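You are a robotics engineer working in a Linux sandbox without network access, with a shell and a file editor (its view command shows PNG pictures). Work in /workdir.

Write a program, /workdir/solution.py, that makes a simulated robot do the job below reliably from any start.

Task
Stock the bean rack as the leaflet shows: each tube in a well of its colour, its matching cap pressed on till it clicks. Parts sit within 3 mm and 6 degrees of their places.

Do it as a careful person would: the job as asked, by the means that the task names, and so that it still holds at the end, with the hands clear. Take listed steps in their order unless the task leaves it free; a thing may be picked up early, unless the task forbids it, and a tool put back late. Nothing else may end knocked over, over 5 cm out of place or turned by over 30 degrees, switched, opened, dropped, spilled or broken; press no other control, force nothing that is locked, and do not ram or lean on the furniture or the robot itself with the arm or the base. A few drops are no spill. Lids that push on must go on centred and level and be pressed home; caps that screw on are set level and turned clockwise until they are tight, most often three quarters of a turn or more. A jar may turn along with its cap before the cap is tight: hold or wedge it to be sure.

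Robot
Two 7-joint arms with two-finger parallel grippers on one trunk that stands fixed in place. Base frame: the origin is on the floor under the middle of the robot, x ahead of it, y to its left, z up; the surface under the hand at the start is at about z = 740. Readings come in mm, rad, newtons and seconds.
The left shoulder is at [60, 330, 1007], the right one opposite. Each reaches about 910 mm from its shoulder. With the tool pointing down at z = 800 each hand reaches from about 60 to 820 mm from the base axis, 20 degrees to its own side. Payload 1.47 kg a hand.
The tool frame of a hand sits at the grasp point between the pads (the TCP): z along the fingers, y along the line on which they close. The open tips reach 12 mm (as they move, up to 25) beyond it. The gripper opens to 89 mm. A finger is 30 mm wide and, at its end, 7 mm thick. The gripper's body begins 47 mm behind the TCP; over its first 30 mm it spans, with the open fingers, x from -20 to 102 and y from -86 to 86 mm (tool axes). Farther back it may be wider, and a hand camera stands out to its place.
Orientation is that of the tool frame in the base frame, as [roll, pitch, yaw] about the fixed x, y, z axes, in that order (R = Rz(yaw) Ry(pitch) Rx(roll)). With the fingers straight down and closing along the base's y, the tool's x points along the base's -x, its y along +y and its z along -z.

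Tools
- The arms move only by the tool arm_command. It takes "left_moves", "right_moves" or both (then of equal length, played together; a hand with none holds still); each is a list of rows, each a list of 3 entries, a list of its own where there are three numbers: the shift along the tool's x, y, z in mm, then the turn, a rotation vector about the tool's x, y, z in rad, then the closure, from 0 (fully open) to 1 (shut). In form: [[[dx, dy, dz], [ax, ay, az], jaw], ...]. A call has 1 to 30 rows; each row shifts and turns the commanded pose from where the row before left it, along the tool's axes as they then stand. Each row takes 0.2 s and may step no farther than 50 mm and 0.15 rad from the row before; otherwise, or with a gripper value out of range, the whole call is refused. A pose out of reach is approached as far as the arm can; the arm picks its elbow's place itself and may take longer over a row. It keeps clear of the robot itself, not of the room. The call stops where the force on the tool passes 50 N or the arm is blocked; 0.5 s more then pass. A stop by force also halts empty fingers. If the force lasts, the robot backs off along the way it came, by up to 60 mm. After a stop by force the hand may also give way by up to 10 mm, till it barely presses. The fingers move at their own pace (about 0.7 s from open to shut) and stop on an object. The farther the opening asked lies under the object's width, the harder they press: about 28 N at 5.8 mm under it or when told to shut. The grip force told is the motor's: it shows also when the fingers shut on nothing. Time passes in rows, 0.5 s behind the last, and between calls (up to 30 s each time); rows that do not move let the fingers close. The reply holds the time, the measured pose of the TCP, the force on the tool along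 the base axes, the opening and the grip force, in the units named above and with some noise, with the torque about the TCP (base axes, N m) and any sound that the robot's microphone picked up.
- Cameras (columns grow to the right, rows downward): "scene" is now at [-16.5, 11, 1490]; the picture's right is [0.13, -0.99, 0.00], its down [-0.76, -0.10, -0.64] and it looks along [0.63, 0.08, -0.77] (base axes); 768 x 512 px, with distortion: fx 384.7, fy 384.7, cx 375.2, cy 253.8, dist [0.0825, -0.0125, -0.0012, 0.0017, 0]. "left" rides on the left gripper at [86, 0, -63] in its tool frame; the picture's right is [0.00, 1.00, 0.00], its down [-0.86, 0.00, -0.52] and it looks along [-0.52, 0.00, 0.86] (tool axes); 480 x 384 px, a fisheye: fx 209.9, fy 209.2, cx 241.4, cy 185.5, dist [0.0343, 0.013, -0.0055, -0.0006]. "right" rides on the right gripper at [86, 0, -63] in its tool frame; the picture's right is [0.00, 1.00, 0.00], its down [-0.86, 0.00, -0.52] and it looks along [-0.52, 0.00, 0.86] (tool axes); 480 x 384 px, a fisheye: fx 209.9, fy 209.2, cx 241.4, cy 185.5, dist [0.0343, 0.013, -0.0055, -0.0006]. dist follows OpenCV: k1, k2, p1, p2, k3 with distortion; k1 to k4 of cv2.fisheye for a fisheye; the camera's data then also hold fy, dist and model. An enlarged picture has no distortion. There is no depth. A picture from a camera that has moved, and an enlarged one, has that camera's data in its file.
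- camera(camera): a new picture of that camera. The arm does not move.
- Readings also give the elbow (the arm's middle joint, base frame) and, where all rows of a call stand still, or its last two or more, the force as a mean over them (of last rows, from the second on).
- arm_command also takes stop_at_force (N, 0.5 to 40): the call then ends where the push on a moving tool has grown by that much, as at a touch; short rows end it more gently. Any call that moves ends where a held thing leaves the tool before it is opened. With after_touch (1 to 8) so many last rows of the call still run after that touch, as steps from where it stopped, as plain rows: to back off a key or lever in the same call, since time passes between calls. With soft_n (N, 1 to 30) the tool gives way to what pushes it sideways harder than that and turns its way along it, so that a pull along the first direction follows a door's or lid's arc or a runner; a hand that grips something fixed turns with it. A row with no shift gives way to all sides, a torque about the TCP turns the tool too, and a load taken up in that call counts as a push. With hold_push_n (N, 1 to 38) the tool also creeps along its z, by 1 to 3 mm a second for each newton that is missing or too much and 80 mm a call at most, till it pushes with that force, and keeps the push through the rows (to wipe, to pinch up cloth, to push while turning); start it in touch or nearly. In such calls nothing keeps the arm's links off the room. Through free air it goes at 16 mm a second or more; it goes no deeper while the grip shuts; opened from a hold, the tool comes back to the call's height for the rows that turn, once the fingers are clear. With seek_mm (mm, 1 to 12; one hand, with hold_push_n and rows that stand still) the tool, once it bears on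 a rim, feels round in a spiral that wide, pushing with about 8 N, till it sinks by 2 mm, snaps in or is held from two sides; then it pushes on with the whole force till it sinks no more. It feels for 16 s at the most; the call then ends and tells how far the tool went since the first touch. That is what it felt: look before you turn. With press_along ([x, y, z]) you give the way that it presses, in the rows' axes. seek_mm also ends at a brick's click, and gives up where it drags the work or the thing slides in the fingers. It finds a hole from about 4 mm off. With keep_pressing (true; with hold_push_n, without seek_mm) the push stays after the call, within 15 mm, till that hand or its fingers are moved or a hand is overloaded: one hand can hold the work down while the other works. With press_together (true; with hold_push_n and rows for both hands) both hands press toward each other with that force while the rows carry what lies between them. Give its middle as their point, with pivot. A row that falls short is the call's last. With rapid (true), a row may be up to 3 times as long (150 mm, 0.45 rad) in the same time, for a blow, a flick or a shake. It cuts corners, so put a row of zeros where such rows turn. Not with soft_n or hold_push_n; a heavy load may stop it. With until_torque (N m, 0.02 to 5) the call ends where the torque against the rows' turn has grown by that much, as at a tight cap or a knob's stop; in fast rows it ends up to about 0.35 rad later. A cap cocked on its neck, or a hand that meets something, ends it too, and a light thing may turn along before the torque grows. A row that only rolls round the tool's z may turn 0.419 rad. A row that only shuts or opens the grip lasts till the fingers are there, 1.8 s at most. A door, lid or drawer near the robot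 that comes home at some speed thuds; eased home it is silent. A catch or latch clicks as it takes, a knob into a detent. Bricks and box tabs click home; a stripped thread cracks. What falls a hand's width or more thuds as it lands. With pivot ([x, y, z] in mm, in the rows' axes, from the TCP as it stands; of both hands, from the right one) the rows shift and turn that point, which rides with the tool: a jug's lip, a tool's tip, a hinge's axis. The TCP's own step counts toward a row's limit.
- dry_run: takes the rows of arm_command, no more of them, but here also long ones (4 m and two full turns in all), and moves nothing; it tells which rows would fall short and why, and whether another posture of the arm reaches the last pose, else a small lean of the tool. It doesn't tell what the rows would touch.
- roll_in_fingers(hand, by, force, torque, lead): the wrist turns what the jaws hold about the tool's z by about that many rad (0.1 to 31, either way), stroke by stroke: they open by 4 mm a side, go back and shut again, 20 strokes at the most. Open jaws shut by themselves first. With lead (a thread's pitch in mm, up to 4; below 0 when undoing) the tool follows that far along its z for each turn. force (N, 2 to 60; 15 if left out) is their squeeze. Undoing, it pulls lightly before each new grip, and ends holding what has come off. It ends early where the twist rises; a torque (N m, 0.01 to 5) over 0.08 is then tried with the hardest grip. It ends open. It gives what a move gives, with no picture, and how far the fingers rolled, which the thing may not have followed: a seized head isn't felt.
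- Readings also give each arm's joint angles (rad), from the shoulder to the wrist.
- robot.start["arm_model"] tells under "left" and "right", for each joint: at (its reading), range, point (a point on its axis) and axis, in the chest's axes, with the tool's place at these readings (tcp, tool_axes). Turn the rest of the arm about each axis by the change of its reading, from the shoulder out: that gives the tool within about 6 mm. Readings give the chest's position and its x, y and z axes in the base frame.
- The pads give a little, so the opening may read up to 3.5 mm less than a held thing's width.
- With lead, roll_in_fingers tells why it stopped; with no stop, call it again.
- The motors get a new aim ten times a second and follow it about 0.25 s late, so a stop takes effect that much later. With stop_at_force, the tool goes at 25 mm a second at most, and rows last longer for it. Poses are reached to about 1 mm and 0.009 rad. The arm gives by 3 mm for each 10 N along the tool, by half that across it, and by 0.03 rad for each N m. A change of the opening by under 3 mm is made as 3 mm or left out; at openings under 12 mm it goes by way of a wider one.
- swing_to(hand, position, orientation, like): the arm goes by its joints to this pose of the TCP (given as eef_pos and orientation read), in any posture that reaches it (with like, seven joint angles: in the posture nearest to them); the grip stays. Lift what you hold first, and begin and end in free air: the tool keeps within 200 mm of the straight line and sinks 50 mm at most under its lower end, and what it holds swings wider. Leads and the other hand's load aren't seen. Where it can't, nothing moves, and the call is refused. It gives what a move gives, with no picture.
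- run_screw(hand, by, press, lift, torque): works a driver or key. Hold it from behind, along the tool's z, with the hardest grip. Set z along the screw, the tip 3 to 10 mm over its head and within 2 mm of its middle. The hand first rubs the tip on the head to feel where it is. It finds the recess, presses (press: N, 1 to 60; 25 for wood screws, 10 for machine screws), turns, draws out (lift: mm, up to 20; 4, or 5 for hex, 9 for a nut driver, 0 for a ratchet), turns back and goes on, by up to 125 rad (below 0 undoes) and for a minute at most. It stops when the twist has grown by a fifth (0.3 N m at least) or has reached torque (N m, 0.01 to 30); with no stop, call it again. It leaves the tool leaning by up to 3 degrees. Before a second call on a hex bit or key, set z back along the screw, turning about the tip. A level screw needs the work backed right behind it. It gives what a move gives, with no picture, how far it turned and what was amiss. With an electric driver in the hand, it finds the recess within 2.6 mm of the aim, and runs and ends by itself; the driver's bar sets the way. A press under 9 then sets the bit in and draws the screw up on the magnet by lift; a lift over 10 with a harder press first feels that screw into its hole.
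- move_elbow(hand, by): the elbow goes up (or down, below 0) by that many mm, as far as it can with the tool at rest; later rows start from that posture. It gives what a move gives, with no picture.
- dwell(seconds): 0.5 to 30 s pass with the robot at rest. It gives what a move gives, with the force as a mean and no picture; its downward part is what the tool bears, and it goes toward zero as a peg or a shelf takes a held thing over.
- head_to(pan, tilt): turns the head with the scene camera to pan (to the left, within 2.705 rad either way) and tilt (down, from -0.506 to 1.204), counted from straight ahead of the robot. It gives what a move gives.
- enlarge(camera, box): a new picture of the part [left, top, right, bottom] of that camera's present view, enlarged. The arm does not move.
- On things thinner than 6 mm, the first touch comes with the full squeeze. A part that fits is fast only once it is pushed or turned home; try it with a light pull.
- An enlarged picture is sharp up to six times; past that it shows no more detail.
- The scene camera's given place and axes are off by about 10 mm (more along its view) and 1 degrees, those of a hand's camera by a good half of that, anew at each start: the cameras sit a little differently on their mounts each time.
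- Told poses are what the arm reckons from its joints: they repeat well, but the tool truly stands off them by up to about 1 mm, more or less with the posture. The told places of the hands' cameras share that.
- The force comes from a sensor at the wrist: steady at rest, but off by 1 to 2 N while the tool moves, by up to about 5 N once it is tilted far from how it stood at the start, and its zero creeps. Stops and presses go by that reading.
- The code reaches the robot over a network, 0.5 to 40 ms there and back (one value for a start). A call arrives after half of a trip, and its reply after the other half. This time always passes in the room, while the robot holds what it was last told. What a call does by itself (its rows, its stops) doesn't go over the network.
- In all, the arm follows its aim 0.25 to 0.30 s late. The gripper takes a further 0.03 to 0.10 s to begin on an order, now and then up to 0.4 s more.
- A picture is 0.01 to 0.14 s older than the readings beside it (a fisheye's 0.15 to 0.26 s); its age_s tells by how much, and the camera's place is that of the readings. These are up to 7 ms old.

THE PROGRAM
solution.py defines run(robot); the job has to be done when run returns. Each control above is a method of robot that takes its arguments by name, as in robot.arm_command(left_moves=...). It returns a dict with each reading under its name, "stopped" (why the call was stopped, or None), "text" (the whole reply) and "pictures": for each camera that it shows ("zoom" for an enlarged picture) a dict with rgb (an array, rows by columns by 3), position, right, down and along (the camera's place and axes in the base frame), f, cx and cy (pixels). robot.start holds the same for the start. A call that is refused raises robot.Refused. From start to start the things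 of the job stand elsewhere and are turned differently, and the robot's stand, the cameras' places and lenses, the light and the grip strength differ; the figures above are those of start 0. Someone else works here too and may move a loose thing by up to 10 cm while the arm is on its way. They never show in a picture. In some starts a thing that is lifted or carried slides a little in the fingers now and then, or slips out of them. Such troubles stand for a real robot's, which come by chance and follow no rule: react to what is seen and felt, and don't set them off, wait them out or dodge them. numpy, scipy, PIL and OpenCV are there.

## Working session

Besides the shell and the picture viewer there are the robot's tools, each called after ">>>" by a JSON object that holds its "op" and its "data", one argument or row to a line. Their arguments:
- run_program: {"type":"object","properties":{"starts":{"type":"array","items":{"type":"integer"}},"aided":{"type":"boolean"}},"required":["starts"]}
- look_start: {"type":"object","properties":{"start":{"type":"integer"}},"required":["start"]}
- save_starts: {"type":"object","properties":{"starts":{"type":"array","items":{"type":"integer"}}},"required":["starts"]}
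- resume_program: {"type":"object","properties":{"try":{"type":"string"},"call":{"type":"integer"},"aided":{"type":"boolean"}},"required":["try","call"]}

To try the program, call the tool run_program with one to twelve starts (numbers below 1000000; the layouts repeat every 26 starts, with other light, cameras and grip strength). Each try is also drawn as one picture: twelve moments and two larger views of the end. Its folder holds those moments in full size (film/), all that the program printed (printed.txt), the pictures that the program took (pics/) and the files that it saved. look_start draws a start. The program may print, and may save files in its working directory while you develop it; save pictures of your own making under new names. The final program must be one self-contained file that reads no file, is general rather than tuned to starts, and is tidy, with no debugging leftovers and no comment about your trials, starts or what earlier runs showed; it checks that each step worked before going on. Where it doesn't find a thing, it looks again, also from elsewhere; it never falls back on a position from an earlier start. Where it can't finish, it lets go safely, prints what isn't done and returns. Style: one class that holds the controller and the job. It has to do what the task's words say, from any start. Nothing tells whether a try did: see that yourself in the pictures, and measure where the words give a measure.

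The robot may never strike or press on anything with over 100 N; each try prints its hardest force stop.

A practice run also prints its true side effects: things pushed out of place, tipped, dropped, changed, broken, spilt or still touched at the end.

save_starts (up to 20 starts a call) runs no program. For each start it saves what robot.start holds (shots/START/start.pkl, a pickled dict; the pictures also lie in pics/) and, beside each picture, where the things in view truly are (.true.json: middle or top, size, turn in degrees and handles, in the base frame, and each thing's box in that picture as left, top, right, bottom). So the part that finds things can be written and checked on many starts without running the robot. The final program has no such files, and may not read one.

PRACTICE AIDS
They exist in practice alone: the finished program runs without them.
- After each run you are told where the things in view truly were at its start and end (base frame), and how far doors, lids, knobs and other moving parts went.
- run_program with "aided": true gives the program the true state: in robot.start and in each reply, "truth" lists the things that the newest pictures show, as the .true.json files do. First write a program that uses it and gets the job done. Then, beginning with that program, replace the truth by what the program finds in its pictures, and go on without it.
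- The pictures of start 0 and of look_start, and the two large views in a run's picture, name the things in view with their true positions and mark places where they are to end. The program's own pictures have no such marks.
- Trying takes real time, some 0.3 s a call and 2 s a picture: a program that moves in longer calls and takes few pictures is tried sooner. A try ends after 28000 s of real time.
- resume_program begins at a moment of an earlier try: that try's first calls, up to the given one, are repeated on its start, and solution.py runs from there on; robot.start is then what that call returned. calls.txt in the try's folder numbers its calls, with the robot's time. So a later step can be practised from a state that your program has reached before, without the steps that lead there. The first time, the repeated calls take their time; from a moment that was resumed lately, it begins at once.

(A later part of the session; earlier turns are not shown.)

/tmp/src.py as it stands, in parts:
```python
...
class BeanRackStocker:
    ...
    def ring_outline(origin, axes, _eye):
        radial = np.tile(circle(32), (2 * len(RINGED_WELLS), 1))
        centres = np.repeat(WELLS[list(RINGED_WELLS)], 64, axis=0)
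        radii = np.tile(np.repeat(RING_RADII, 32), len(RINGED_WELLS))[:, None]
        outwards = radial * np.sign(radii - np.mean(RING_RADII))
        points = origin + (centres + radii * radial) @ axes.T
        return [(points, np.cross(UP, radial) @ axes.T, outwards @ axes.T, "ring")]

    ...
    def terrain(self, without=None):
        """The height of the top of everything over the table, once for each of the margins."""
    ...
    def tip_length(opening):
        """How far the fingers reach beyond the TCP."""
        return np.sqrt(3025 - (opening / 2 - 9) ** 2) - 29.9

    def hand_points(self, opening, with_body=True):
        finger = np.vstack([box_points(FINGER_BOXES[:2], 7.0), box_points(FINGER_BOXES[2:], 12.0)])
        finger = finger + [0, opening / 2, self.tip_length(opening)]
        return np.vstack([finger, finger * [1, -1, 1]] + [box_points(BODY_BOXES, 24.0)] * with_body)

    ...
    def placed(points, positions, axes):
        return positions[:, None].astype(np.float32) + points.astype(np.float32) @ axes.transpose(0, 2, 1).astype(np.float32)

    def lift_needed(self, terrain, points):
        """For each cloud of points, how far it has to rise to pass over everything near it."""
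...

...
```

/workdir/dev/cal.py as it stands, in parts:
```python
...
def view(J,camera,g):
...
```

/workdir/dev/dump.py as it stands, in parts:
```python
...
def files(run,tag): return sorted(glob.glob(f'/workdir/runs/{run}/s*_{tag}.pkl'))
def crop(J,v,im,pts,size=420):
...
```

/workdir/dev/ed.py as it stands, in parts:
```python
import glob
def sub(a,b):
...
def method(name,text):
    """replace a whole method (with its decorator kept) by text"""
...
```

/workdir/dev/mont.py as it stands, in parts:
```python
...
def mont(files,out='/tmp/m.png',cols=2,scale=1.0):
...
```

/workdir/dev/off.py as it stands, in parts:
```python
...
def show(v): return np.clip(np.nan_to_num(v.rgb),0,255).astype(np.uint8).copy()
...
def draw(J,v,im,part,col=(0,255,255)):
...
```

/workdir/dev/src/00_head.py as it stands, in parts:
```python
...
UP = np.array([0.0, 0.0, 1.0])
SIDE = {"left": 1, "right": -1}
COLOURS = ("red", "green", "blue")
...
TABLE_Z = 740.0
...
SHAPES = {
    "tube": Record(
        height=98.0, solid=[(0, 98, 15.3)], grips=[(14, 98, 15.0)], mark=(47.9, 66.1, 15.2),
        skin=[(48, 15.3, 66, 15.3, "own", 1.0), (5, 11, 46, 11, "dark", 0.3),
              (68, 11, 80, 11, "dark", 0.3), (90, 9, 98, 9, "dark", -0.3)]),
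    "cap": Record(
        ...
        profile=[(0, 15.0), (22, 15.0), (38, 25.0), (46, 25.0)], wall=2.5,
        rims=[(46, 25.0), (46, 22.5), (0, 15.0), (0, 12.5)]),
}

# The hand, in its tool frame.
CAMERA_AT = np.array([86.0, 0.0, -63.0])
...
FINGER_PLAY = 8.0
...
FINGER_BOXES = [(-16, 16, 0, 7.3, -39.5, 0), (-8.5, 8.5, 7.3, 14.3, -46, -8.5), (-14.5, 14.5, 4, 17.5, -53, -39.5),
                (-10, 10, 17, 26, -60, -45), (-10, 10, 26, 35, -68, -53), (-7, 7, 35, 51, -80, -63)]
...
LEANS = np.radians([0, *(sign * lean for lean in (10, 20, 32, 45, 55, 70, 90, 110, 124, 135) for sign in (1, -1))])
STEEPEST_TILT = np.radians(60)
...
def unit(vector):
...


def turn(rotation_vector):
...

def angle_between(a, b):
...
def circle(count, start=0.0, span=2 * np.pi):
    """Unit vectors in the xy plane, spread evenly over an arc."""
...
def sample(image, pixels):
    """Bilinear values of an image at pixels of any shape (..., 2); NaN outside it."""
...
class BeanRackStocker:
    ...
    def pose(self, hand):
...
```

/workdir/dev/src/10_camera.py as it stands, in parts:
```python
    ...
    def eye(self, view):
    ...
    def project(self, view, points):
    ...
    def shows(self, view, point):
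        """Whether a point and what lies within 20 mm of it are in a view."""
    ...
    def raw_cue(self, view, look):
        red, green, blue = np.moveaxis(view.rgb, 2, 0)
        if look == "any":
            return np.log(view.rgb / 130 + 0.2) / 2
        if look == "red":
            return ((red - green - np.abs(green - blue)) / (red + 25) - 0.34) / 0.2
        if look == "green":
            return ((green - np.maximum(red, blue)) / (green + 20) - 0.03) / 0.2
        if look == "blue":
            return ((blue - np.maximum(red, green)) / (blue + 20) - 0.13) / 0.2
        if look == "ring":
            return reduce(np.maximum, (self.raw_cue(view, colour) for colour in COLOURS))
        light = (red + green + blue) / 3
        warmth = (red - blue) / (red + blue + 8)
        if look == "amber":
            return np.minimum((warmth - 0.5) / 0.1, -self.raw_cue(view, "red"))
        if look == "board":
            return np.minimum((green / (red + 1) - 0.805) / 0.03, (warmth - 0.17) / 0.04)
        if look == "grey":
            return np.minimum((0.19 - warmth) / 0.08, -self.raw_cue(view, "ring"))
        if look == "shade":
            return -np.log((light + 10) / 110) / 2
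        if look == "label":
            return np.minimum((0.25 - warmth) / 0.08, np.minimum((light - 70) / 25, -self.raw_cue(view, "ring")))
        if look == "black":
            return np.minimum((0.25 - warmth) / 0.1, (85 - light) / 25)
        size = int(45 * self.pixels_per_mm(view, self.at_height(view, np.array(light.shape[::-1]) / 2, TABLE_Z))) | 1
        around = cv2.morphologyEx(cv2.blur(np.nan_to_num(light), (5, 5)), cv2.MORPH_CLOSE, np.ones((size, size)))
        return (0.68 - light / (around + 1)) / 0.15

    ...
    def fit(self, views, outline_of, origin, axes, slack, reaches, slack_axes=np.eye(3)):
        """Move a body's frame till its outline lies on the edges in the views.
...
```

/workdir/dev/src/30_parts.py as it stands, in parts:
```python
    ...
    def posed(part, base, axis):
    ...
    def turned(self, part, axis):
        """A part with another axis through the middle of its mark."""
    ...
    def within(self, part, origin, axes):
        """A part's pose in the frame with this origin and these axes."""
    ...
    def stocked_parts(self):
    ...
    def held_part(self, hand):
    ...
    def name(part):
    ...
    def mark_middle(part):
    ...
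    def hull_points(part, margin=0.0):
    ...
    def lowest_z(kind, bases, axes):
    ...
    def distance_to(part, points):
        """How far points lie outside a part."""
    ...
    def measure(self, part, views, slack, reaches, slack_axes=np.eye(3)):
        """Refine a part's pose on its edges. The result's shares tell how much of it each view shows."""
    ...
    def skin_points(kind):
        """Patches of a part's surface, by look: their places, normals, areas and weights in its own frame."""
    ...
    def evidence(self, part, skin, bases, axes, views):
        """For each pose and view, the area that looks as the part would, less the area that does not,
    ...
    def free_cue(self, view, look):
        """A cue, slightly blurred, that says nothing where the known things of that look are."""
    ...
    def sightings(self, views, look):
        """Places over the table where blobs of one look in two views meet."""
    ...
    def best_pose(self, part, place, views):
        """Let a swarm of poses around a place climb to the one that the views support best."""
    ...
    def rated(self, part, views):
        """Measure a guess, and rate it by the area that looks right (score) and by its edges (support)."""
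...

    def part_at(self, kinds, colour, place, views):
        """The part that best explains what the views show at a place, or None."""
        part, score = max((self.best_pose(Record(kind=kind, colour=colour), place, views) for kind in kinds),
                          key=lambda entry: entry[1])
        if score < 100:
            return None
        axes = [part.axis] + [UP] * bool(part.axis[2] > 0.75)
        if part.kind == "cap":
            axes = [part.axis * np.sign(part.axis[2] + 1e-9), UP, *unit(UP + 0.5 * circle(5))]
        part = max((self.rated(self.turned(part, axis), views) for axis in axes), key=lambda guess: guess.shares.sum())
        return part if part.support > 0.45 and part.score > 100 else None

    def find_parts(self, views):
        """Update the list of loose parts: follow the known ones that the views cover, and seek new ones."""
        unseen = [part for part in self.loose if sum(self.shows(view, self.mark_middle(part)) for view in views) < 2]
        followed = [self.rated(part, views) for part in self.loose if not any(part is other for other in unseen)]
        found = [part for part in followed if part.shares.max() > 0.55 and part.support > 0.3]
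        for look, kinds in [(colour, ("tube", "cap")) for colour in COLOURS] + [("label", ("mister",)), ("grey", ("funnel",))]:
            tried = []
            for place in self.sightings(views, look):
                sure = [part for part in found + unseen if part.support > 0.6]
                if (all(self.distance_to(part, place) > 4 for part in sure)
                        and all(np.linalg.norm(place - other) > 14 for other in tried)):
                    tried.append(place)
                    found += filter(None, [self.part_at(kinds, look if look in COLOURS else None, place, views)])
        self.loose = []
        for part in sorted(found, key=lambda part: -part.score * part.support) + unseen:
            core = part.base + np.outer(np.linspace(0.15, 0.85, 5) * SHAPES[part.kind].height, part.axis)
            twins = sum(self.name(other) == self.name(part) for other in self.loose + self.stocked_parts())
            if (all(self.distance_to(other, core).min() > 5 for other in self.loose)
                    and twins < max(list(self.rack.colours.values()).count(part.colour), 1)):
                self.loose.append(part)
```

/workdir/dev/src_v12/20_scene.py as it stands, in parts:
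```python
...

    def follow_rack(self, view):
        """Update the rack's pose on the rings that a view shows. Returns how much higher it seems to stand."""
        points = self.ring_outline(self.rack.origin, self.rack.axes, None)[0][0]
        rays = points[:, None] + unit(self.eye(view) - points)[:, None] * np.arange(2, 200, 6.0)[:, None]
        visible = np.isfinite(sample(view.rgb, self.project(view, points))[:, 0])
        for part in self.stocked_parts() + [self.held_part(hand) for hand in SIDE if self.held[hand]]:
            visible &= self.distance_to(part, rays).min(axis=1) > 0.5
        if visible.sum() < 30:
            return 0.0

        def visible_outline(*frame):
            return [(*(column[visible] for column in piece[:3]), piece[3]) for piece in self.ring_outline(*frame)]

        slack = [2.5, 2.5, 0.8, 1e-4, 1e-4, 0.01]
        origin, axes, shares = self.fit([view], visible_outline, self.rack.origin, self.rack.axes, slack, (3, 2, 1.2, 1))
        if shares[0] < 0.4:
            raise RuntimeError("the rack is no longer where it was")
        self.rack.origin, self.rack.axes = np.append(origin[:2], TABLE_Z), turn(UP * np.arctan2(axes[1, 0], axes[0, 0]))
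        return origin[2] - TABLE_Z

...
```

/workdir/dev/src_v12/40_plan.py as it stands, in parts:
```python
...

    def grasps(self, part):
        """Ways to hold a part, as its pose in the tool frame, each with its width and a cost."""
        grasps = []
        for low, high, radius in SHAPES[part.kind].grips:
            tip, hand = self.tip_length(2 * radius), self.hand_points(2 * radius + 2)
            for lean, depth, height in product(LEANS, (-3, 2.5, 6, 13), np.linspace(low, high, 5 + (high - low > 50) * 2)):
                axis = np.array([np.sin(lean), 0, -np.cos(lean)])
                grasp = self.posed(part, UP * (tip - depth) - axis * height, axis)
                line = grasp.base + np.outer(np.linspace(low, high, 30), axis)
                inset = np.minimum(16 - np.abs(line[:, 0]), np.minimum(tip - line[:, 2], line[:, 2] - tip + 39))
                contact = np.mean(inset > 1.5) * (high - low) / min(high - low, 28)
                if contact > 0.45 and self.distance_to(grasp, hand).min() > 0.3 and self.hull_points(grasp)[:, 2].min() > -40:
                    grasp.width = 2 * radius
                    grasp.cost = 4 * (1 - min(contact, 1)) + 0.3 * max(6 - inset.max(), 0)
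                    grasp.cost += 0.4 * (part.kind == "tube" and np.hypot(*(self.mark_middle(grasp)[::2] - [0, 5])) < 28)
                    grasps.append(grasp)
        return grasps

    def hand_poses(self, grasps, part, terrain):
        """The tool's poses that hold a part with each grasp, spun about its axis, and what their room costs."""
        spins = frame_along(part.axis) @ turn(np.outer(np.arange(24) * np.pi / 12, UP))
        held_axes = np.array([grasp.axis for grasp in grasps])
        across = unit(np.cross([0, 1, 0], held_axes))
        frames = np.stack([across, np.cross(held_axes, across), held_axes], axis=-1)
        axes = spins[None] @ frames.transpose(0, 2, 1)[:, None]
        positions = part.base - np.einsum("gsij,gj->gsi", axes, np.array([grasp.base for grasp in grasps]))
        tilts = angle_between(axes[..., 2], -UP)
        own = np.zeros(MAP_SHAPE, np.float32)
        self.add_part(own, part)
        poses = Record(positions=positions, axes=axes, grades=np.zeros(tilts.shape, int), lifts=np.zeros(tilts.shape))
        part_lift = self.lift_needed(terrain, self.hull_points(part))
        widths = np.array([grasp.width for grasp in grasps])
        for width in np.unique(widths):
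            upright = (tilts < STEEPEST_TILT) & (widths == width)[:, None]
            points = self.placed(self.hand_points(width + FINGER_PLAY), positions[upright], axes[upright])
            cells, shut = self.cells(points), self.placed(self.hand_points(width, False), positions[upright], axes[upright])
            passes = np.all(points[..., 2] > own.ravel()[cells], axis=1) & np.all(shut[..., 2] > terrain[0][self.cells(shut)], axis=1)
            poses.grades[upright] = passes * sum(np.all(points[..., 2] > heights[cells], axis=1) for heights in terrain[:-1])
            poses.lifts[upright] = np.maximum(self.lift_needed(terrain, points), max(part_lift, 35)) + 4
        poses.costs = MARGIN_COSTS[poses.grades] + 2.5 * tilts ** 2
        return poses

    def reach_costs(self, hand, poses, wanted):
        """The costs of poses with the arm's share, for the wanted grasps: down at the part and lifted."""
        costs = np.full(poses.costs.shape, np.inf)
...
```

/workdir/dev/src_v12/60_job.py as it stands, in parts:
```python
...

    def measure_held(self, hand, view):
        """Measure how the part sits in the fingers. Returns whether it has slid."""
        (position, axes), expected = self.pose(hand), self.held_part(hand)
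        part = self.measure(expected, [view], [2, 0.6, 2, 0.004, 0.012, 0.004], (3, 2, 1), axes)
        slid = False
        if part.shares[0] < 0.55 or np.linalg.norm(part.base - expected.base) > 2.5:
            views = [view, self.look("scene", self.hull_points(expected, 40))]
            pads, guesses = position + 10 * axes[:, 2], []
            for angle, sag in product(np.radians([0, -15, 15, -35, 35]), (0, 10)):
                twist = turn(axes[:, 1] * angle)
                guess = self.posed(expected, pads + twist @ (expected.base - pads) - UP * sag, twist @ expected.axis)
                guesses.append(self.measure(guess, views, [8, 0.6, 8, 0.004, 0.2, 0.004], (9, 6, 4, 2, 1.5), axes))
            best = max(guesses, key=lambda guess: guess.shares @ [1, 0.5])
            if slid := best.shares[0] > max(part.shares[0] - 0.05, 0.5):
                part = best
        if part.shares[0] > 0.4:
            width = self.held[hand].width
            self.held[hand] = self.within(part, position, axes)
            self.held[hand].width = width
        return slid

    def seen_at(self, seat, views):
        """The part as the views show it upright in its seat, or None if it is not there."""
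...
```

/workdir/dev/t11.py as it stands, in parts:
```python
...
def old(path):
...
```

```bash
cd /workdir/dev && cat > t12.py <<'EOF'
from t11 import *
f=sys.argv[1]; kind=sys.argv[2]; sl=slice(-2,None) if 'inspect' in f else slice(2,4)
J,V=old(f); V=V[sl]
was=[p for p in J.loose if p.kind==kind][0]; J.loose=[]
print('was',was.base,was.axis)
look={'funnel':'grey','mister':'label'}[kind]
sk=J.skin_points(kind)
print('evid at was',J.evidence(was,sk,was.base[None],was.axis[None],V))
r=J.rated(was,V); print('rated',r.base,r.axis,r.shares,r.score)
for pl in J.sightings(V,look):
    if np.linalg.norm(pl-J.mark_middle(was))<60:
        p,s=J.best_pose(Record(kind=kind,colour=None),pl,V); print(pl,p.base,p.axis,s)
        r=J.rated(p,V); print('   rated',r.base,r.axis,r.shares,r.score)
ims=[]
for v in V:
    pts=J.hull_points(was,25)
    im=show(v); draw(J,v,im,was); ims.append(crop(J,v,im,pts))
    c=J.free_cue(v,look); ims.append(crop(J,v,np.repeat(np.nan_to_num(c*127+127).astype(np.uint8)[...,None],3,2),pts))
mont(ims,4)
EOF
cat mont.py; python3 t12.py /workdir/runs/012_start0/s1493_inspect.pkl funnel
```

```text
import sys
from PIL import Image
def mont(files,out='/tmp/m.png',cols=2,scale=1.0):
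    ims=[Image.open(f).convert('RGB') if isinstance(f,str) else Image.fromarray(f) for f in files]
    ims=[i.resize((int(i.width*scale),int(i.height*scale)),Image.LANCZOS) if scale!=1 else i for i in ims]
    w=max(i.width for i in ims);h=max(i.height for i in ims)
    M=Image.new('RGB',(w*cols,h*((len(ims)+cols-1)//cols)))
    for k,i in enumerate(ims): M.paste(i,((k%cols)*w,(k//cols)*h))
    M.save(out)
if __name__=='__main__':
    mont(sys.argv[3:],cols=int(sys.argv[1]),scale=float(sys.argv[2]))
was [419.33 -90.59 740.  ] [0. 0. 1.]
evid at was (array([[-41.54, 300.67]]), array([[1366.16, 1318.88]]))
rated [419.   -89.63 740.  ] [ 0. -0.  1.] [0.91 0.83] 229.33146105103467
[420.64 -89.24 789.04] [389.72 -93.58 804.21] [ 0.79  0.17 -0.59] 329.6992477462842
   rated [391.4  -95.75 799.36] [ 0.71  0.22 -0.67] [0.14 0.24] 130.78738956625074Traceback (most recent call last):
    format = EXTENSION[ext]
             ~~~~~~~~~^^^^^
KeyError: ''

The above exception was the direct cause of the following exception:

Traceback (most recent call last):
  File "/workdir/dev/t12.py", line 19, in <module>
    mont(ims,4)
    ~~~~^^^^^^^
  File "/workdir/dev/mont.py", line 9, in mont
    M.save(out)
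    ~~~~~~^^^^^
ValueError: unknown file extension: 
```

```bash
cd /workdir/dev && sed -i 's/mont(ims,4)/mont(ims,cols=4)/' t12.py && python3 t12.py /workdir/runs/012_start0/s1493_inspect.pkl funnel >/dev/null
```

```text
(no output)
```

View /tmp/m.png

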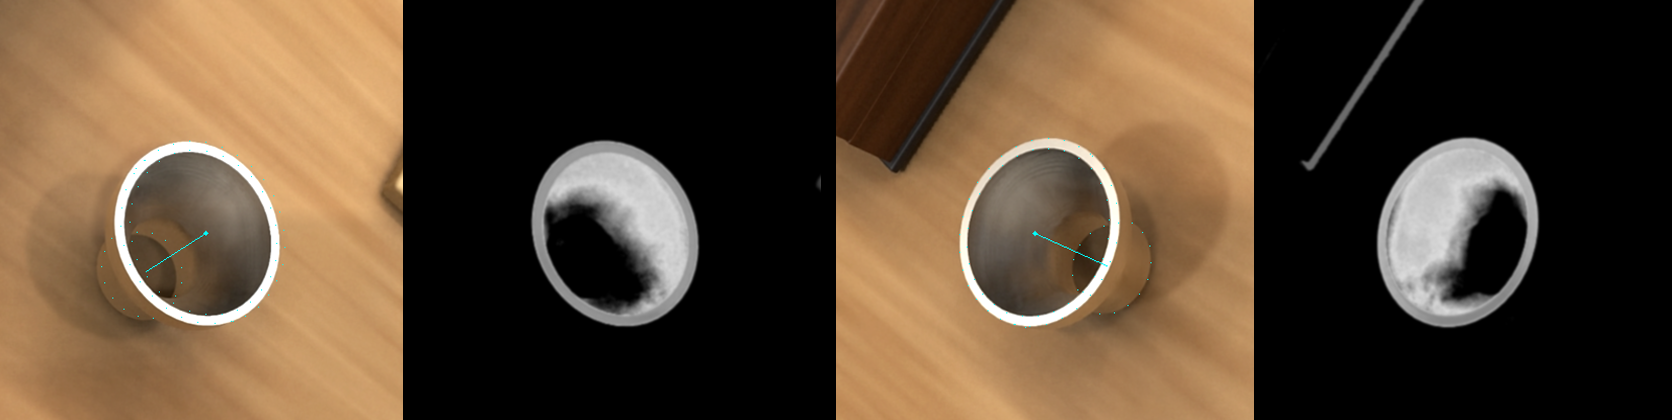

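```bash
cd /workdir/dev && grep -n '"grey"\|"label"\|"amber"' src_v12/10_camera.py; python3 - <<'EOF'
from ed import *
sub('''        if look == "grey":
            return np.minimum((0.19 - warmth) / 0.08, -self.raw_cue(view, "ring"))''','''        if look == "grey":
            return np.minimum((0.19 - warmth) / 0.08, 0.3 - 4 * self.raw_cue(view, "ring"))''')
sub('''np.minimum((0.25 - warmth) / 0.08, np.minimum((light - 70) / 25, -self.raw_cue(view, "ring")))''','''reduce(np.minimum, [(0.25 - warmth) / 0.08, (light - 70) / 25, 0.3 - 4 * self.raw_cue(view, "ring")])''')
EOF
time python3 t11.py mister,funnel
```

```text
121:        if look == "amber":
125:        if look == "grey":
129:        if look == "label":
011_start4/s1423_inspect mister [494.8 219.3 755.2] t90 [0.94 0.95] 2580 d 0.6 1.9s
011_start4/s1451_inspect red cap [279.1 -58.1 740. ] t0 [0.98 0.94] 1778 d 99.0 0.8s
011_start4/s1451_inspect mister [350.7  30.8 740. ] t0 [0.89 0.83] 1184 d 0.2 0.8s
011_start4/s1493_inspect funnel [ 451.9 -343.6  740. ] t0 [0.8  0.85] 2001 d 0.0 1.5s
012_start0/s1196_inspect mister [476.8 345.8 755.2] t90 [0.97 0.97] 2842 d 0.4 0.6s
012_start0/s1328_inspect mister [496.7 -88.4 755.2] t90 [0.9  0.94] 2751 d 0.3 0.4s
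012_start0/s1358_inspect mister [321.2  21.7 740. ] t0 [0.85 0.85] 958 d 0.2 0.4s
012_start0/s1407_inspect funnel [ 585.8 -263.2  750. ] t0 [0.74 0.76] 1161 d 1.4 0.9s
012_start0/s1493_inspect LOST funnel [419. -91. 740.]
012_start0/s1569_inspect funnel [419.3 -88.4 740. ] t0 [0.92 0.82] 1127 d 0.7 0.8s
012_start0/s1648_inspect funnel [454.6 -78.4 770.3] t65 [0.18 0.81] 798 d 48.1 0.4s
012_start0/s1729_inspect funnel [419.  -91.2 740. ] t0 [0.92 0.77] 1281 d 0.9 0.6s
012_start11/s2125_inspect mister [543.2 377.7 755.2] t90 [0.94 0.98] 2613 d 0.2 0.3s
012_start11/s2152_inspect mister [446.8 -95.3 755.2] t90 [0.9  0.93] 2447 d 0.6 0.2s
012_start11/s2181_inspect LOST mister [400. -89. 740.]
012_start11/s2311_inspect funnel [ 494.  -232.4  740. ] t0 [0.88 0.8 ] 2062 d 0.0 0.3s
012_start7/s1178_inspect mister [535.5 410.6 750. ] t0 [0.92 0.74] 666 d 0.4 2.7s
012_start7/s1220_inspect funnel [ 524.1 -155.6  750. ] t0 [0.84 0.86] 2043 d 0.1 2.0s
013_start9/s0129_inspect funnel [389.6  10.8 740. ] t0 [0.95 0.86] 2005 d 0.1 0.4s
013_start9/s0159_inspect funnel [389.9  10.5 740. ] t0 [0.99 0.87] 1970 d 0.0 0.3s
012_start0/s0099_survey red cap [ 539.4 -331.1  750. ] t0 [0.99 0.79] 1449 d 4.4 2.6s
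012_start0/s0099_survey green cap [ 610.6 -371.6  748.7] t29 [0.55 0.93] 1528 d 3.7 2.6s
012_start0/s0099_survey funnel [ 586.2 -261.8  750. ] t0 [0.5  0.71] 1493 d 1.2 2.6s
012_start7/s0099_survey funnel [ 523.8 -155.4  750. ] t0 [0.64 0.71] 2062 d 0.0 2.5s
012_start11/s0099_survey funnel [ 493.6 -230.8  740. ] t0 [0.49 0.64] 1986 d 0.1 1.9s
013_start3/s0099_survey funnel [ 559.4 -247.2  740. ] t0 [0.91 0.69] 1937 d 0.1 2.3s
013_start30/s0099_survey green cap [ 588.8 -443.9  750. ] t0 [0.97 0.8 ] 1551 d 4.2 3.7s
013_start30/s0099_survey red cap [ 520.2 -475.4  748.2] t27 [0.92 0.84] 1410 d 4.3 3.7s
013_start30/s0099_survey red cap [ 681.3 -373.2  750. ] t0 [0.98 0.92] 1269 d 4.1 3.7s
013_start30/s0099_survey funnel [ 452.  -345.2  740. ] t0 [0.58 0.84] 1523 d 1.4 3.7s
013_start9/s0099_survey funnel [ 591.1 -294.8  750. ] t0 [0.64 0.66] 2081 d 0.1 3.6s
011_start4/s0099_survey funnel [ 451.2 -344.3  740. ] t0 [0.67 0.79] 1875 d 0.1 3.6s
013_start9/s0188_fail funnel [383.7  16.1 740. ] t0 [0.99 0.88] 1941 d 99.0 0.3s
real	0m40.055s
user	0m38.453s
sys	0m0.724s
```

```bash
cd /workdir/dev && python3 t12.py /workdir/runs/012_start0/s1493_inspect.pkl funnel;  python3 t12.py /workdir/runs/012_start0/s1648_inspect.pkl funnel; python3 t12.py /workdir/runs/012_start11/s2181_inspect.pkl mister
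```

```text
was [419.33 -90.59 740.  ] [0. 0. 1.]
evid at was (array([[458.72, 923.31]]), array([[1366.16, 1318.88]]))
rated [419.   -89.63 740.  ] [ 0. -0.  1.] [0.91 0.83] 1345.8012247883828
[420.56 -89.26 788.79] [422.03 -85.51 739.07] [-0.07 -0.1   0.99] 1771.3060012962528
   rated [419.   -89.63 740.  ] [ 0. -0.  1.] [0.91 0.83] 1345.0525201286732
was [419.35 -90.77 740.  ] [ 0. -0.  1.]
evid at was (array([[ 943.56, 1001.59]]), array([[1351.93, 1335.3 ]]))
rated [419.36 -90.8  740.  ] [0. 0. 1.] [0.83 0.97] 1943.8488647028062
[419.65 -91.35 790.76] [421.22 -94.14 740.1 ] [-0.04  0.07  1.  ] 1967.3000465634332
   rated [419.36 -90.8  740.  ] [0. 0. 1.] [0.83 0.97] 1943.9379043424979
was [400.15 -89.46 740.  ] [ 0. -0.  1.]
evid at was (array([[269.57, 576.7 ]]), array([[1240.37, 1165.44]]))
rated [399.68 -89.49 740.  ] [ 0. -0.  1.] [0.8  0.77] 799.7098132655645
```

View /tmp/m.png

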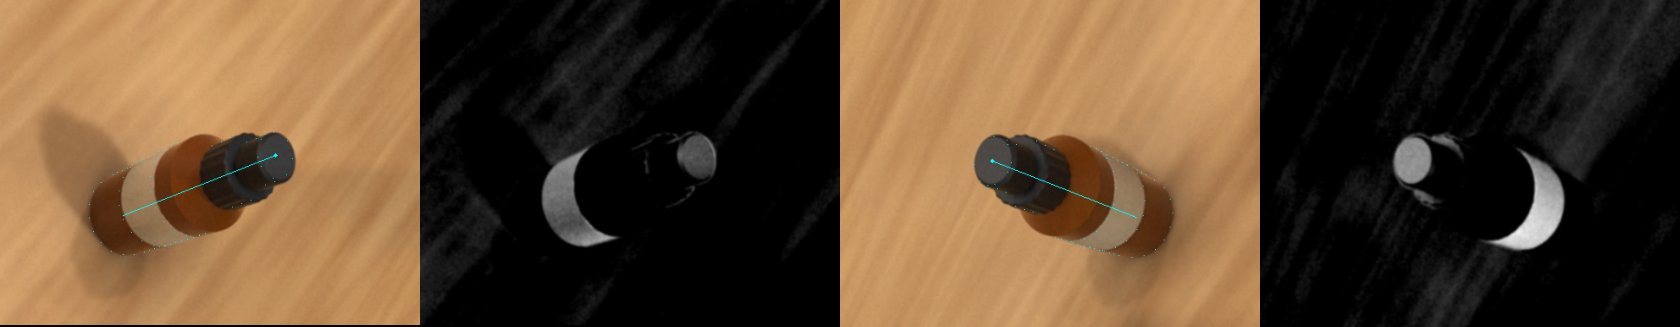

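```bash
cd /workdir/dev && python3 - <<'EOF'
from ed import *
method('best_pose','''
    def best_pose(self, part, place, views, axis=None):
        """Let a swarm of poses around a place, with any axis or the given one, climb to the best supported."""
        shape, skin, count = SHAPES[part.kind], self.skin_points(part.kind), 120 if axis is None else 40
        middle, freedom = np.mean(shape.mark[:2]), 0.04 * (axis is None)

        def worth(middles, axes):
            bases = middles - axes * middle
            sunk = np.maximum(TABLE_Z - 2 - self.lowest_z(part.kind, bases, axes), 0)
            return self.evidence(part, skin, bases, axes, views)[0].sum(axis=1) - 40 * sunk

        def jitter(count):
            return self.random.normal(size=(count, 3)) * self.random.random((count, 1))

        axes = np.tile(axis, (count, 1)) if axis is not None else unit(np.vstack([circle(40), jitter(count - 40)]))
        middles = place + 5 * jitter(count)
        middles[::2] += axes[::2] * (middle - self.random.uniform(0, shape.height, (count // 2, 1)))
        middles[:, 2] += np.maximum(TABLE_Z - self.lowest_z(part.kind, middles - axes * middle, axes), 0)
        scores = worth(middles, axes)
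        for spread in np.geomspace(6, 0.8, 16):
            new_middles, new_axes = middles + jitter(len(axes)) * spread, unit(axes + jitter(len(axes)) * spread * freedom)
            new_scores = worth(new_middles, new_axes)
            better = new_scores > scores
            middles[better], axes[better], scores[better] = new_middles[better], new_axes[better], new_scores[better]
            order = np.argsort(-scores)
            order = np.concatenate([order[:len(order) * 3 // 4], order[:len(order) // 6]])
            middles, axes, scores = middles[order], axes[order], scores[order]
        best = self.posed(part, middles[0] - axes[0] * middle, axes[0])
        best.score = scores[0]
        return best
''')
method('part_at','''
    def part_at(self, kinds, colour, place, views):
        """The part that best explains what the views show at a place, or None."""
        guesses = [self.best_pose(Record(kind=kind, colour=colour), place, views, axis)
                   for kind in kinds for axis in [None, UP] + [-UP] * (kind == "funnel")]
        best = max(guesses, key=lambda guess: guess.score)
        guesses = [guess for guess in guesses if guess.kind == best.kind and guess.score > max(0.5 * best.score, 100)]
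        if not guesses:
            return None
        if best.kind == "cap":
            guesses = [self.turned(guess, guess.axis * np.sign(guess.axis[2] + 1e-9)) for guess in guesses]
            guesses += [self.turned(best, axis) for axis in unit(UP + 0.5 * circle(5))]
        part = max((self.rated(guess, views) for guess in guesses), key=lambda guess: guess.shares.sum())
        return part if part.support > 0.45 and part.score > 100 else None
''')
sub('''        for look, kinds in [(colour, ("tube", "cap")) for colour in COLOURS] + [("label", ("mister",)), ("grey", ("funnel",))]:''',
'''        for look, kinds in TELLING_LOOKS.items():''')
sub('''# The hand, in its tool frame.''','''TELLING_LOOKS = {**dict.fromkeys(COLOURS, ("tube", "cap")), "label": ("mister",), "amber": ("mister",), "grey": ("funnel",)}

# The hand, in its tool frame.''')
sub('''        rims=[(46, 25.0), (46, 22.5), (0, 15.0), (0, 12.5)]),
}

TELLING''','''        rims=[(46, 25.0), (46, 22.5), (0, 15.0), (0, 12.5)]),
}
TELLING''')
EOF
time python3 t11.py mister,funnel
```

```text
011_start4/s1423_inspect mister [494.8 219.3 755.2] t90 [0.94 0.95] 2580 d 0.6 2.9s
011_start4/s1451_inspect red cap [279.1 -58.2 740. ] t0 [0.98 0.94] 1778 d 99.0 1.2s
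011_start4/s1451_inspect mister [350.7  30.8 740. ] t0 [0.89 0.83] 1184 d 0.2 1.2s
011_start4/s1493_inspect funnel [ 451.9 -343.6  740. ] t0 [0.8  0.85] 2001 d 0.0 2.2s
012_start0/s1196_inspect mister [476.8 345.8 755.2] t90 [0.97 0.97] 2843 d 0.4 0.8s
012_start0/s1328_inspect mister [496.7 -88.4 755.2] t90 [0.9  0.94] 2751 d 0.3 0.6s
012_start0/s1358_inspect mister [321.2  21.7 740. ] t0 [0.85 0.85] 959 d 0.2 0.9s
012_start0/s1407_inspect funnel [ 585.8 -263.2  750. ] t0 [0.74 0.76] 1160 d 1.4 1.4s
012_start0/s1493_inspect funnel [419.  -89.6 740. ] t0 [0.91 0.83] 1347 d 1.0 0.7s
012_start0/s1569_inspect funnel [419.3 -88.4 740. ] t0 [0.92 0.82] 1126 d 0.7 1.2s
012_start0/s1648_inspect funnel [419.4 -90.8 740. ] t0 [0.83 0.97] 1944 d 0.0 0.6s
012_start0/s1729_inspect funnel [419.  -91.2 740. ] t0 [0.92 0.77] 1281 d 0.9 0.9s
012_start11/s2125_inspect mister [543.2 377.7 755.2] t90 [0.94 0.98] 2614 d 0.2 0.4s
012_start11/s2152_inspect mister [446.8 -95.3 755.2] t90 [0.9  0.93] 2446 d 0.6 0.4s
012_start11/s2181_inspect mister [399.7 -89.5 740. ] t0 [0.8  0.77] 800 d 0.5 0.5s
012_start11/s2311_inspect funnel [ 494.  -232.4  740. ] t0 [0.88 0.8 ] 2062 d 0.0 0.4s
012_start7/s1178_inspect mister [535.5 410.6 750. ] t0 [0.94 0.74] 664 d 0.4 4.1s
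012_start7/s1220_inspect funnel [ 524.1 -155.6  750. ] t0 [0.84 0.86] 2042 d 0.1 3.2s
013_start9/s0129_inspect funnel [389.6  10.8 740. ] t0 [0.95 0.86] 2005 d 0.1 0.7s
013_start9/s0159_inspect funnel [389.9  10.5 740. ] t0 [0.99 0.87] 1970 d 0.0 0.7s
012_start0/s0099_survey red cap [ 539.5 -331.1  750. ] t0 [0.98 0.78] 1448 d 4.4 3.8s
012_start0/s0099_survey green cap [ 610.5 -371.6  748.7] t29 [0.56 0.92] 1530 d 3.6 3.8s
012_start0/s0099_survey funnel [ 586.2 -261.8  750. ] t0 [0.49 0.71] 1490 d 1.3 3.8s
012_start7/s0099_survey funnel [ 523.8 -155.4  750. ] t0 [0.64 0.71] 2062 d 0.0 3.6s
012_start11/s0099_survey funnel [ 493.7 -230.8  740. ] t0 [0.49 0.63] 1995 d 0.2 3.7s
013_start3/s0099_survey funnel [ 559.4 -247.2  740. ] t0 [0.9  0.69] 1937 d 0.1 3.8s
013_start30/s0099_survey green cap [ 588.8 -443.9  750. ] t0 [0.97 0.8 ] 1551 d 4.2 5.0s
013_start30/s0099_survey red cap [ 520.2 -475.3  748.2] t27 [0.92 0.83] 1407 d 4.3 5.0s
013_start30/s0099_survey red cap [ 681.4 -373.2  750. ] t0 [0.98 0.92] 1270 d 4.1 5.0s
013_start30/s0099_survey funnel [ 452.  -345.2  740. ] t0 [0.59 0.85] 1524 d 1.4 5.0s
013_start9/s0099_survey funnel [ 591.1 -294.8  750. ] t0 [0.64 0.66] 2081 d 0.1 5.9s
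011_start4/s0099_survey funnel [ 451.2 -344.3  740. ] t0 [0.67 0.79] 1874 d 0.1 5.6s
013_start9/s0188_fail funnel [383.7  16.1 740. ] t0 [0.99 0.88] 1941 d 99.0 0.6s
real	0m59.283s
user	0m58.221s
sys	0m0.514s
```

```bash
cd /workdir/dev && cat > t13.py <<'EOF'
from t11 import *
for f in files('01[123]_start*','slid'):
    n=int(f.split('/s')[-1][:4]); run=f.split('/')[3]
    h=[g for g in files(run,'held') if g<f][-1]
    J,V0=old(h); J2,V=old(f)
    hand=V0[0].camera
    if not J.held[hand]: continue
    (position,axes),expected=J.pose(hand),J.held_part(hand)
    views=[V0[0],V[-1]]
    def d(p): return 'sh%s d%s a%.1f'%(p.shares,(p.base-expected.base+(p.axis-expected.axis)*np.mean(SHAPES[p.kind].mark[:2])).round(1),np.degrees(angle_between(p.axis,expected.axis)))
    p=J.measure(expected,[V0[0]],[2,0.6,2,0.004,0.012,0.004],(3,2,1),axes)
    p2=J.measure(expected,views,[2,0.6,2,0.004,0.012,0.004],(3,2,1.5),axes)
    pads,guesses=position+10*axes[:,2],[]
    for angle,sag in product(np.radians([0,-15,15,-35,35]),(0,10)):
        twist=turn(axes[:,1]*angle)
        guess=J.posed(expected,pads+twist@(expected.base-pads)-UP*sag,twist@expected.axis)
        guesses.append(J.measure(guess,views,[8,0.6,8,0.004,0.2,0.004],(9,6,4,2,1.5),axes))
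    guesses.sort(key=lambda g:-g.shares@[1,.5])
    print(run,n,J.name(expected),'| narrow',d(p),'| two',d(p2),'| wide',d(guesses[0]))
EOF
python3 t13.py
```

```text
012_start0 483 blue cap | narrow sh[0.48] d[ 0.5  0.6 -0.9] a0.0 | two sh[0.65 0.15] d[ 0.5  0.6 -0.9] a0.1 | wide sh[0.92 0.4 ] d[0.8 1.6 1. ] a9.8
012_start0 571 green cap | narrow sh[0.59] d[ 1. -1.  2.] a0.2 | two sh[0.79 0.2 ] d[ 1.1 -0.6  2.5] a0.4 | wide sh[0.88 0.2 ] d[ 1.1 -0.7  2.5] a2.6
012_start0 1212 mister | narrow sh[0.79] d[1.2 0.3 0.9] a0.2 | two sh[0.89 0.38] d[0.9 0.3 0.7] a0.3 | wide sh[0.83 0.49] d[0.4 0.2 0.4] a0.6
012_start0 1218 mister | narrow sh[0.5] d[ 1.8 -0.2  1.6] a0.1 | two sh[0.63 0.32] d[ 2.1 -0.3  1.9] a0.1 | wide sh[0.84 0.38] d[ 7.8 -0.2  6.3] a4.7
012_start0 1224 mister | narrow sh[0.36] d[0.3 0.3 0.1] a0.0 | two sh[0.38 0.14] d[0.9 0.3 0.9] a0.1 | wide sh[0.91 0.28] d[19.1 -0.6 19.8] a12.3
012_start0 1472 funnel | narrow sh[0.82] d[-0.4  0.   0.1] a0.5 | two sh[0.74 0.44] d[-0.4  0.   0.1] a0.5 | wide sh[0.73 0.44] d[-0.5  0.   0.1] a0.6
012_start11 246 red tube | narrow sh[0.72] d[ 0.8  1.8 -1.6] a0.1 | two sh[0.81 0.05] d[ 0.7  1.8 -1.8] a0.0 | wide sh[0.86 0.5 ] d[-0.8  1.1 -5.2] a1.0
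012_start11 591 blue cap | narrow sh[0.55] d[-1.2 -0.1 -0.1] a0.1 | two sh[0.7  0.44] d[-1.2  0.  -0.1] a0.2 | wide sh[0.69 0.38] d[-1.4 -0.2 -0.3] a0.9
012_start11 2325 funnel | narrow sh[0.93] d[-1.7  0.2  0.4] a0.8 | two sh[0.88 0.35] d[-1.7  0.2  0.3] a0.7 | wide sh[0.86 0.32] d[-1.7  0.2  0.3] a0.9
012_start11 2330 funnel | narrow sh[0.42] d[-1.9 -0.9 -3.8] a0.1 | two sh[0.41 0.25] d[-1.  -0.5 -2.1] a0.1 | wide sh[0.82 0.2 ] d[-3.1 -1.9 -4.2] a19.0
012_start11 2335 funnel | narrow sh[0.48] d[-1.  -0.9 -3.8] a0.0 | two sh[0.52 0.23] d[-0.7 -1.  -3.7] a0.0 | wide sh[0.91 0.34] d[-3.4 -2.1 -8.2] a4.7
```

```bash
cd /workdir/dev && python3 - <<'EOF'
from ed import *
# ---- plain sight / follow_rack
method('follow_rack','''
    def follow_rack(self, view):
        """Update the rack's pose on the rings that a view shows. Returns how much higher it seems to stand."""
        visible = self.in_plain_sight(view, self.ring_outline(self.rack.origin, self.rack.axes, None)[0][0])
        if visible.sum() < 30:
            return 0.0

        def visible_outline(*frame):
            return [(*(column[visible] for column in piece[:3]), piece[3]) for piece in self.ring_outline(*frame)]

        slack = [2.5, 2.5, 0.8, 1e-4, 1e-4, 0.01]
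        origin, axes, shares = self.fit([view], visible_outline, self.rack.origin, self.rack.axes, slack, (3, 2, 1.2, 1))
        if shares[0] < 0.3 and visible.sum() > 90:
            raise RuntimeError("the rack is no longer where it was")
        if shares[0] < 0.45:
            return 0.0
        self.rack.origin, self.rack.axes = np.append(origin[:2], TABLE_Z), turn(UP * np.arctan2(axes[1, 0], axes[0, 0]))
        return origin[2] - TABLE_Z
''')
sub('''    def follow_rack(self, view):''','''    def in_plain_sight(self, view, points):
        """Which of the points a view shows, hidden neither by a stocked or held part nor by the fingers."""
        rays = points[:, None] + unit(self.eye(view) - points)[:, None] * np.arange(2, 200, 5.0)[:, None]
        visible = np.isfinite(sample(view.rgb, self.project(view, points))[:, 0])
        for part in self.stocked_parts() + [self.held_part(hand) for hand in SIDE if self.held[hand]]:
            visible &= self.distance_to(part, rays).min(axis=1) > 0.5
        if view.camera in SIDE:
            (position, axes), opening = self.pose(view.camera), self.reading[view.camera + "_grip_width"]
            rays = (rays - position) @ axes
            rays[..., 1] = np.abs(rays[..., 1])
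            for box in np.reshape(FINGER_BOXES, (-1, 3, 2)) + [[0], [opening / 2], [self.tip_length(opening)]]:
                visible &= ~np.all((rays > box[:, 0] - 1.5) & (rays < box[:, 1] + 1.5), axis=2).any(axis=1)
        return visible

    def follow_rack(self, view):''')
method('measure_held','''
    def measure_held(self, hand, view):
        """Measure how the part sits in the fingers. Returns whether it has slid."""
        (position, axes), expected = self.pose(hand), self.held_part(hand)
        snug, loose = [2, 0.6, 2, 0.004, 0.012, 0.004], [8, 0.6, 8, 0.004, 0.2, 0.004]
        part = self.measure(expected, [view], snug, (3, 2, 1), axes)
        if part.shares[0] < 0.62 or np.linalg.norm(part.base - expected.base) > 2.2:
            views = [view, self.look("scene", self.hull_points(expected, 40))]
            pads, guesses = position + 10 * axes[:, 2], [self.measure(expected, views, snug, (3, 2, 1.5), axes)]
            for angle, sag in product(np.radians([0, -15, 15, -35, 35]), (0, 10)):
                twist = turn(axes[:, 1] * angle)
                guess = self.posed(expected, pads + twist @ (expected.base - pads) - UP * sag, twist @ expected.axis)
                guesses.append(self.measure(guess, views, loose, (9, 6, 4, 2, 1.5), axes))
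            best = max(guesses, key=lambda guess: guess.shares @ [1, 0.5] + 0.1 * (guess is guesses[0]))
            part = part if best is guesses[0] or best.shares[0] < 0.55 else best
        if part.shares[0] < 0.4:
            return False
        width = self.held[hand].width
        self.held[hand] = self.within(part, position, axes)
        self.held[hand].width = width
        return np.linalg.norm(part.base - expected.base) > 3.5 or angle_between(part.axis, expected.axis) > 0.03
''')
method('grasps','''
    def grasps(self, part):
        """Ways to hold a part, as its pose in the tool frame, each with its width and a cost."""
        grasps = []
        for low, high, radius in SHAPES[part.kind].grips:
            tip, hand = self.tip_length(2 * radius), self.hand_points(2 * radius + 2)
            if high - low > 30:
                holds = product(LEANS, np.linspace(low, high, 5 + (high - low > 50) * 2), [0], (-3, 2.5, 6, 13))
            else:
                holds = product(LEANS, [(low + high) / 2], (-10, -5, 0, 5, 10), (-1, 1.5, 4, 6, 9, 13))
            for lean, height, aside, depth in holds:
                axis = np.array([np.sin(lean), 0, -np.cos(lean)])
                grasp = self.posed(part, [aside, 0, tip - depth] - axis * height, axis)
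                line = grasp.base + np.outer(np.linspace(low, high, 30), axis)
                inset = np.minimum(16 - np.abs(line[:, 0]), np.minimum(tip - line[:, 2], line[:, 2] - tip + 39))
                contact = np.mean(inset > 1.5) * (high - low) / min(high - low, 28)
                if contact > 0.45 and self.distance_to(grasp, hand).min() > 0.3 and self.hull_points(grasp)[:, 2].min() > -40:
                    grasp.width = 2 * radius
                    grasp.cost = 4 * (1 - min(contact, 1)) + 0.3 * max(6 - inset.max(), 0) + 0.03 * abs(aside)
                    grasp.cost += 0.4 * (part.kind == "tube" and np.hypot(*(self.mark_middle(grasp)[::2] - [0, 5])) < 28)
                    grasps.append(grasp)
        return grasps
''')
sub('''        for width in np.unique(widths):
            upright = (tilts < STEEPEST_TILT) & (widths == width)[:, None]
            points = self.placed(self.hand_points(width + FINGER_PLAY), positions[upright], axes[upright])
            cells, shut = self.cells(points), self.placed(self.hand_points(width, False), positions[upright], axes[upright])
            passes = np.all(points[..., 2] > own.ravel()[cells], axis=1) & np.all(shut[..., 2] > terrain[0][self.cells(shut)], axis=1)
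            poses.grades[upright] = passes * sum(np.all(points[..., 2] > heights[cells], axis=1) for heights in terrain[:-1])
            poses.lifts[upright] = np.maximum(self.lift_needed(terrain, points), max(part_lift, 35)) + 4
''','''        for width in np.unique(widths):
            hands = self.hand_points(width + FINGER_PLAY), self.hand_points(width, False)
            upright = np.argwhere((tilts < STEEPEST_TILT) & (widths == width)[:, None])
            for first in range(0, len(upright), 300):
                batch = tuple(upright[first:first + 300].T)
                points, shut = (self.placed(hand, positions[batch], axes[batch]) for hand in hands)
                cells = self.cells(points)
                passes = np.all(points[..., 2] > own.ravel()[cells], axis=1)
                passes &= np.all(shut[..., 2] > terrain[0][self.cells(shut)], axis=1)
                poses.grades[batch] = passes * sum(np.all(points[..., 2] > heights[cells], axis=1) for heights in terrain[:-1])
                poses.lifts[batch] = np.maximum(self.lift_needed(terrain, points), max(part_lift, 35)) + 4
''')
EOF
cat t8.py t10.py exp1.py
```

```text
from dump import *
import off
for s in range(13):
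    t=[t for t in truth(s) if 'rack' in t['name']][0]; print((t['centre'][0],t['centre'][1],t['yaw']),end=' ')
print()
J,_=load(files('011_start4','survey')[0]); J.boards=[];J.collars=[];J.loose=[];J.leaflet.corners[:,0]+=300
J.rack.origin=np.array([600.,0,740]); J.rack.axes=np.eye(3); J.stocked={}
for kind,wells in STEPS[:-1]:
    for well in wells: J.stocked[kind,well]=J.within(J.seat(kind,well),J.rack.origin,J.rack.axes)
T=J.terrain()
def options(raise_,play,fine):
    off.FINGER_PLAY=play
    off.LEANS=np.radians(np.arange(-55,56,5)) if fine else LEANS
    seat=J.seat('funnel',8); seat.base[2]+=raise_; G=[g for g in J.grasps(seat) if g.axis[2]<-.5]
    out=[]
    for d in ((0,5,10) if fine else (0,)):
        import types
        old=off.frame_along
        off.frame_along=lambda a,old=old,d=d: old(a)@turn(UP*np.radians(d))
        P=J.hand_poses(G,seat,T); off.frame_along=old
        ok=P.grades>0; out.append((P.positions[ok]-J.rack.origin,P.axes[ok],P.lifts[ok],P.grades[ok]))
    return [np.concatenate(c) for c in zip(*out)]
for cfg in ((0,8,False),(0,5,True),(11,8,True),(11,5,True)):
    pos,ax,lift,gr=options(*cfg); print(cfg,len(pos),'max tilt',np.degrees(angle_between(ax[:,:,2],-UP)).max())
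    for y in (0,):
        row=[]
        for yaw in range(-80,81,10):
            R=turn(UP*np.radians(yaw)); lo,hi=500,800
            for _ in range(5):
                x=(lo+hi)/2; p=pos@R.T+[x,y,740]; a=R@ax; good=False
                for h in SIDE:
                    w=p-250*a[:,:,2]-SHOULDER*[1,SIDE[h],1]; i=np.argsort(np.linalg.norm(w,axis=1))[:150]
                    good|=np.isfinite(J.postures(h,p[i],a[i])[1]+J.postures(h,p[i]+np.outer(lift[i],UP),a[i])[1]).any()
                lo,hi=(x,hi) if good else (lo,x)
            row.append('%d:%d'%(yaw,lo))
        print('  ',' '.join(row))
from dump import *
J,_=load('/workdir/runs/012_start11/s0700_inspect.pkl')
seat=J.seat('cap',2); part=[p for p in J.loose if np.linalg.norm(p.base-[430,0,740])<9][0]
G=J.grasps(part); T=J.terrain(without=part)
take,put=J.hand_poses(G,part,T),J.hand_poses(G,seat,T)
for i,g in enumerate(G):
    l=np.degrees(np.arctan2(g.axis[0],-g.axis[2])).round()
    if l in (20,32): print(l,g.base,round(g.cost,2),take.costs[i].min().round(2),put.costs[i].min().round(2),(put.grades[i]>0).sum(),[J.reach_costs(h,put,np.arange(len(G))==i).min().round(1) for h in SIDE])
print(J.plan_transfer(part,seat,T))
class Exp(Dev):
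    def run(self):
        s = int(os.getcwd().split('start')[-1])
        if s not in (3, 9, 30):
            return Base.run(self)
        self.get_ready(); self.survey()
        {3: self.rack_test, 9: self.pinch_test, 30: self.flip_test}[s]()

    def status(self, hand, tag):
        r = self.call('camera', camera='scene')
        self.log(tag, self.pose(hand)[0], self.reading[hand + '_ft_force'], self.reading[hand + '_ft_torque'], self.reading[hand + '_grip_width'],
                 [(t['name'], t['centre'], t['yaw'], t['tilt']) for t in r['truth'] if self.watch in t['name']])

    def rack_test(self):
        self.watch = 'rack'
        hand = 'right'
        self.travel(hand, np.array([640., -330, 900]), FINGERS_DOWN)
        p, R = self.pose(hand)
        for x in (755, 765, 775, 785):
            self.log('dry', x - 60, [l for l in self.call('dry_run', right_moves=[[((np.array([x, -330, 850.]) - p) @ R).tolist(), [0, 0, 0], 0]])['text'].split('\n') if not l.startswith(('left', 'right_', 'chest', 'head', 't:', 'truth'))])
        axes = self.rack.axes @ FINGERS_DOWN
        at = self.on_rack([-54, 28, HIGH_TIER - 13 + self.tip_length(56)])
        self.open_to(hand, 72)
        self.travel(hand, at + UP * 60, axes)
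        self.log(self.steer(hand, at, axes, step=3, stop_at_force=5))
        self.open_to(hand, 0); self.status(hand, 'gripped')
        self.log(self.glide(hand, np.array([-20., 0, 0]), step=3, stop_at_force=20)); self.status(hand, 'dragged')
        self.log(self.glide(hand, np.array([-60., 0, 0]), turn(UP * -0.7) @ axes, step=3, stop_at_force=20)); self.status(hand, 'turned')
        self.open_to(hand, 72); self.glide(hand, UP * 80); self.status(hand, 'free')

    def pinch_test(self):
        self.watch = 'funnel'
        f = [p for p in self.loose if p.kind == 'funnel'][0]
        self.take(self.plan_move(f, None)); goal = self.table_spots(f)[0]; self.set_down('right' if self.held['right'] else 'left', goal)
        hand = 'right'
        for lean, depth in ((0, 6), (25, 9), (45, 10)):
            f = self.inspect(hand, [p for p in self.loose if p.kind == 'funnel'][0])
            a = np.radians(lean)
            axes = turn([0, -a, 0]) @ FINGERS_DOWN
            corner = np.array([-15 * np.sign(lean), 0, self.tip_length(5)])
            want = f.base + [-(4 if lean == 25 else 0) * 2, -21.5, 46 - depth]
            at = want - axes @ corner
            self.open_to(hand, 16)
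            self.travel(hand, at + UP * 50, axes)
            self.log('down', self.steer(hand, at, axes, step=2, stop_at_force=3), self.pose(hand)[0] - at); self.status(hand, 'at')
            self.open_to(hand, 0); self.status(hand, 'pinched')
            self.glide(hand, UP * 40, step=8); self.status(hand, 'lifted')
            self.look(hand, self.hull_points(self.posed(f, f.base + UP * 40, UP), 25)); self.dump('pinch')
            self.glide(hand, UP * -42, step=2, stop_at_force=3); self.open_to(hand, 16); self.glide(hand, UP * 60, step=10); self.status(hand, 'left')

    def flip_test(self):
        self.watch = 'cap'
        for colour in ('red', 'blue'):
            cap = [p for p in self.loose if self.name(p) == colour + ' cap' and p.axis[2] > .99 and p.base[0] > 450][0]
            cap = self.inspect('right', cap)
            for k in range(2):
                spots = self.table_spots(cap)
                goal = spots[3] if k == 0 else self.posed(cap, spots[0].base + UP * 17, -UP)
                plan = self.plan_transfer(cap, goal, self.terrain(without=cap))
                self.take(plan); self.set_down(plan.hand, goal)
                views = self.look_closely(plan.hand, self.mark_middle(goal), goal); self.dump('flip', 2)
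                seen = self.rated(goal, views); self.log('flip', k, self.brief(seen))
                self.loose[-1] = cap = seen


Dev, Dev0 = Exp, Dev
Exp.run.__globals__['Dev0'] = Dev0
```

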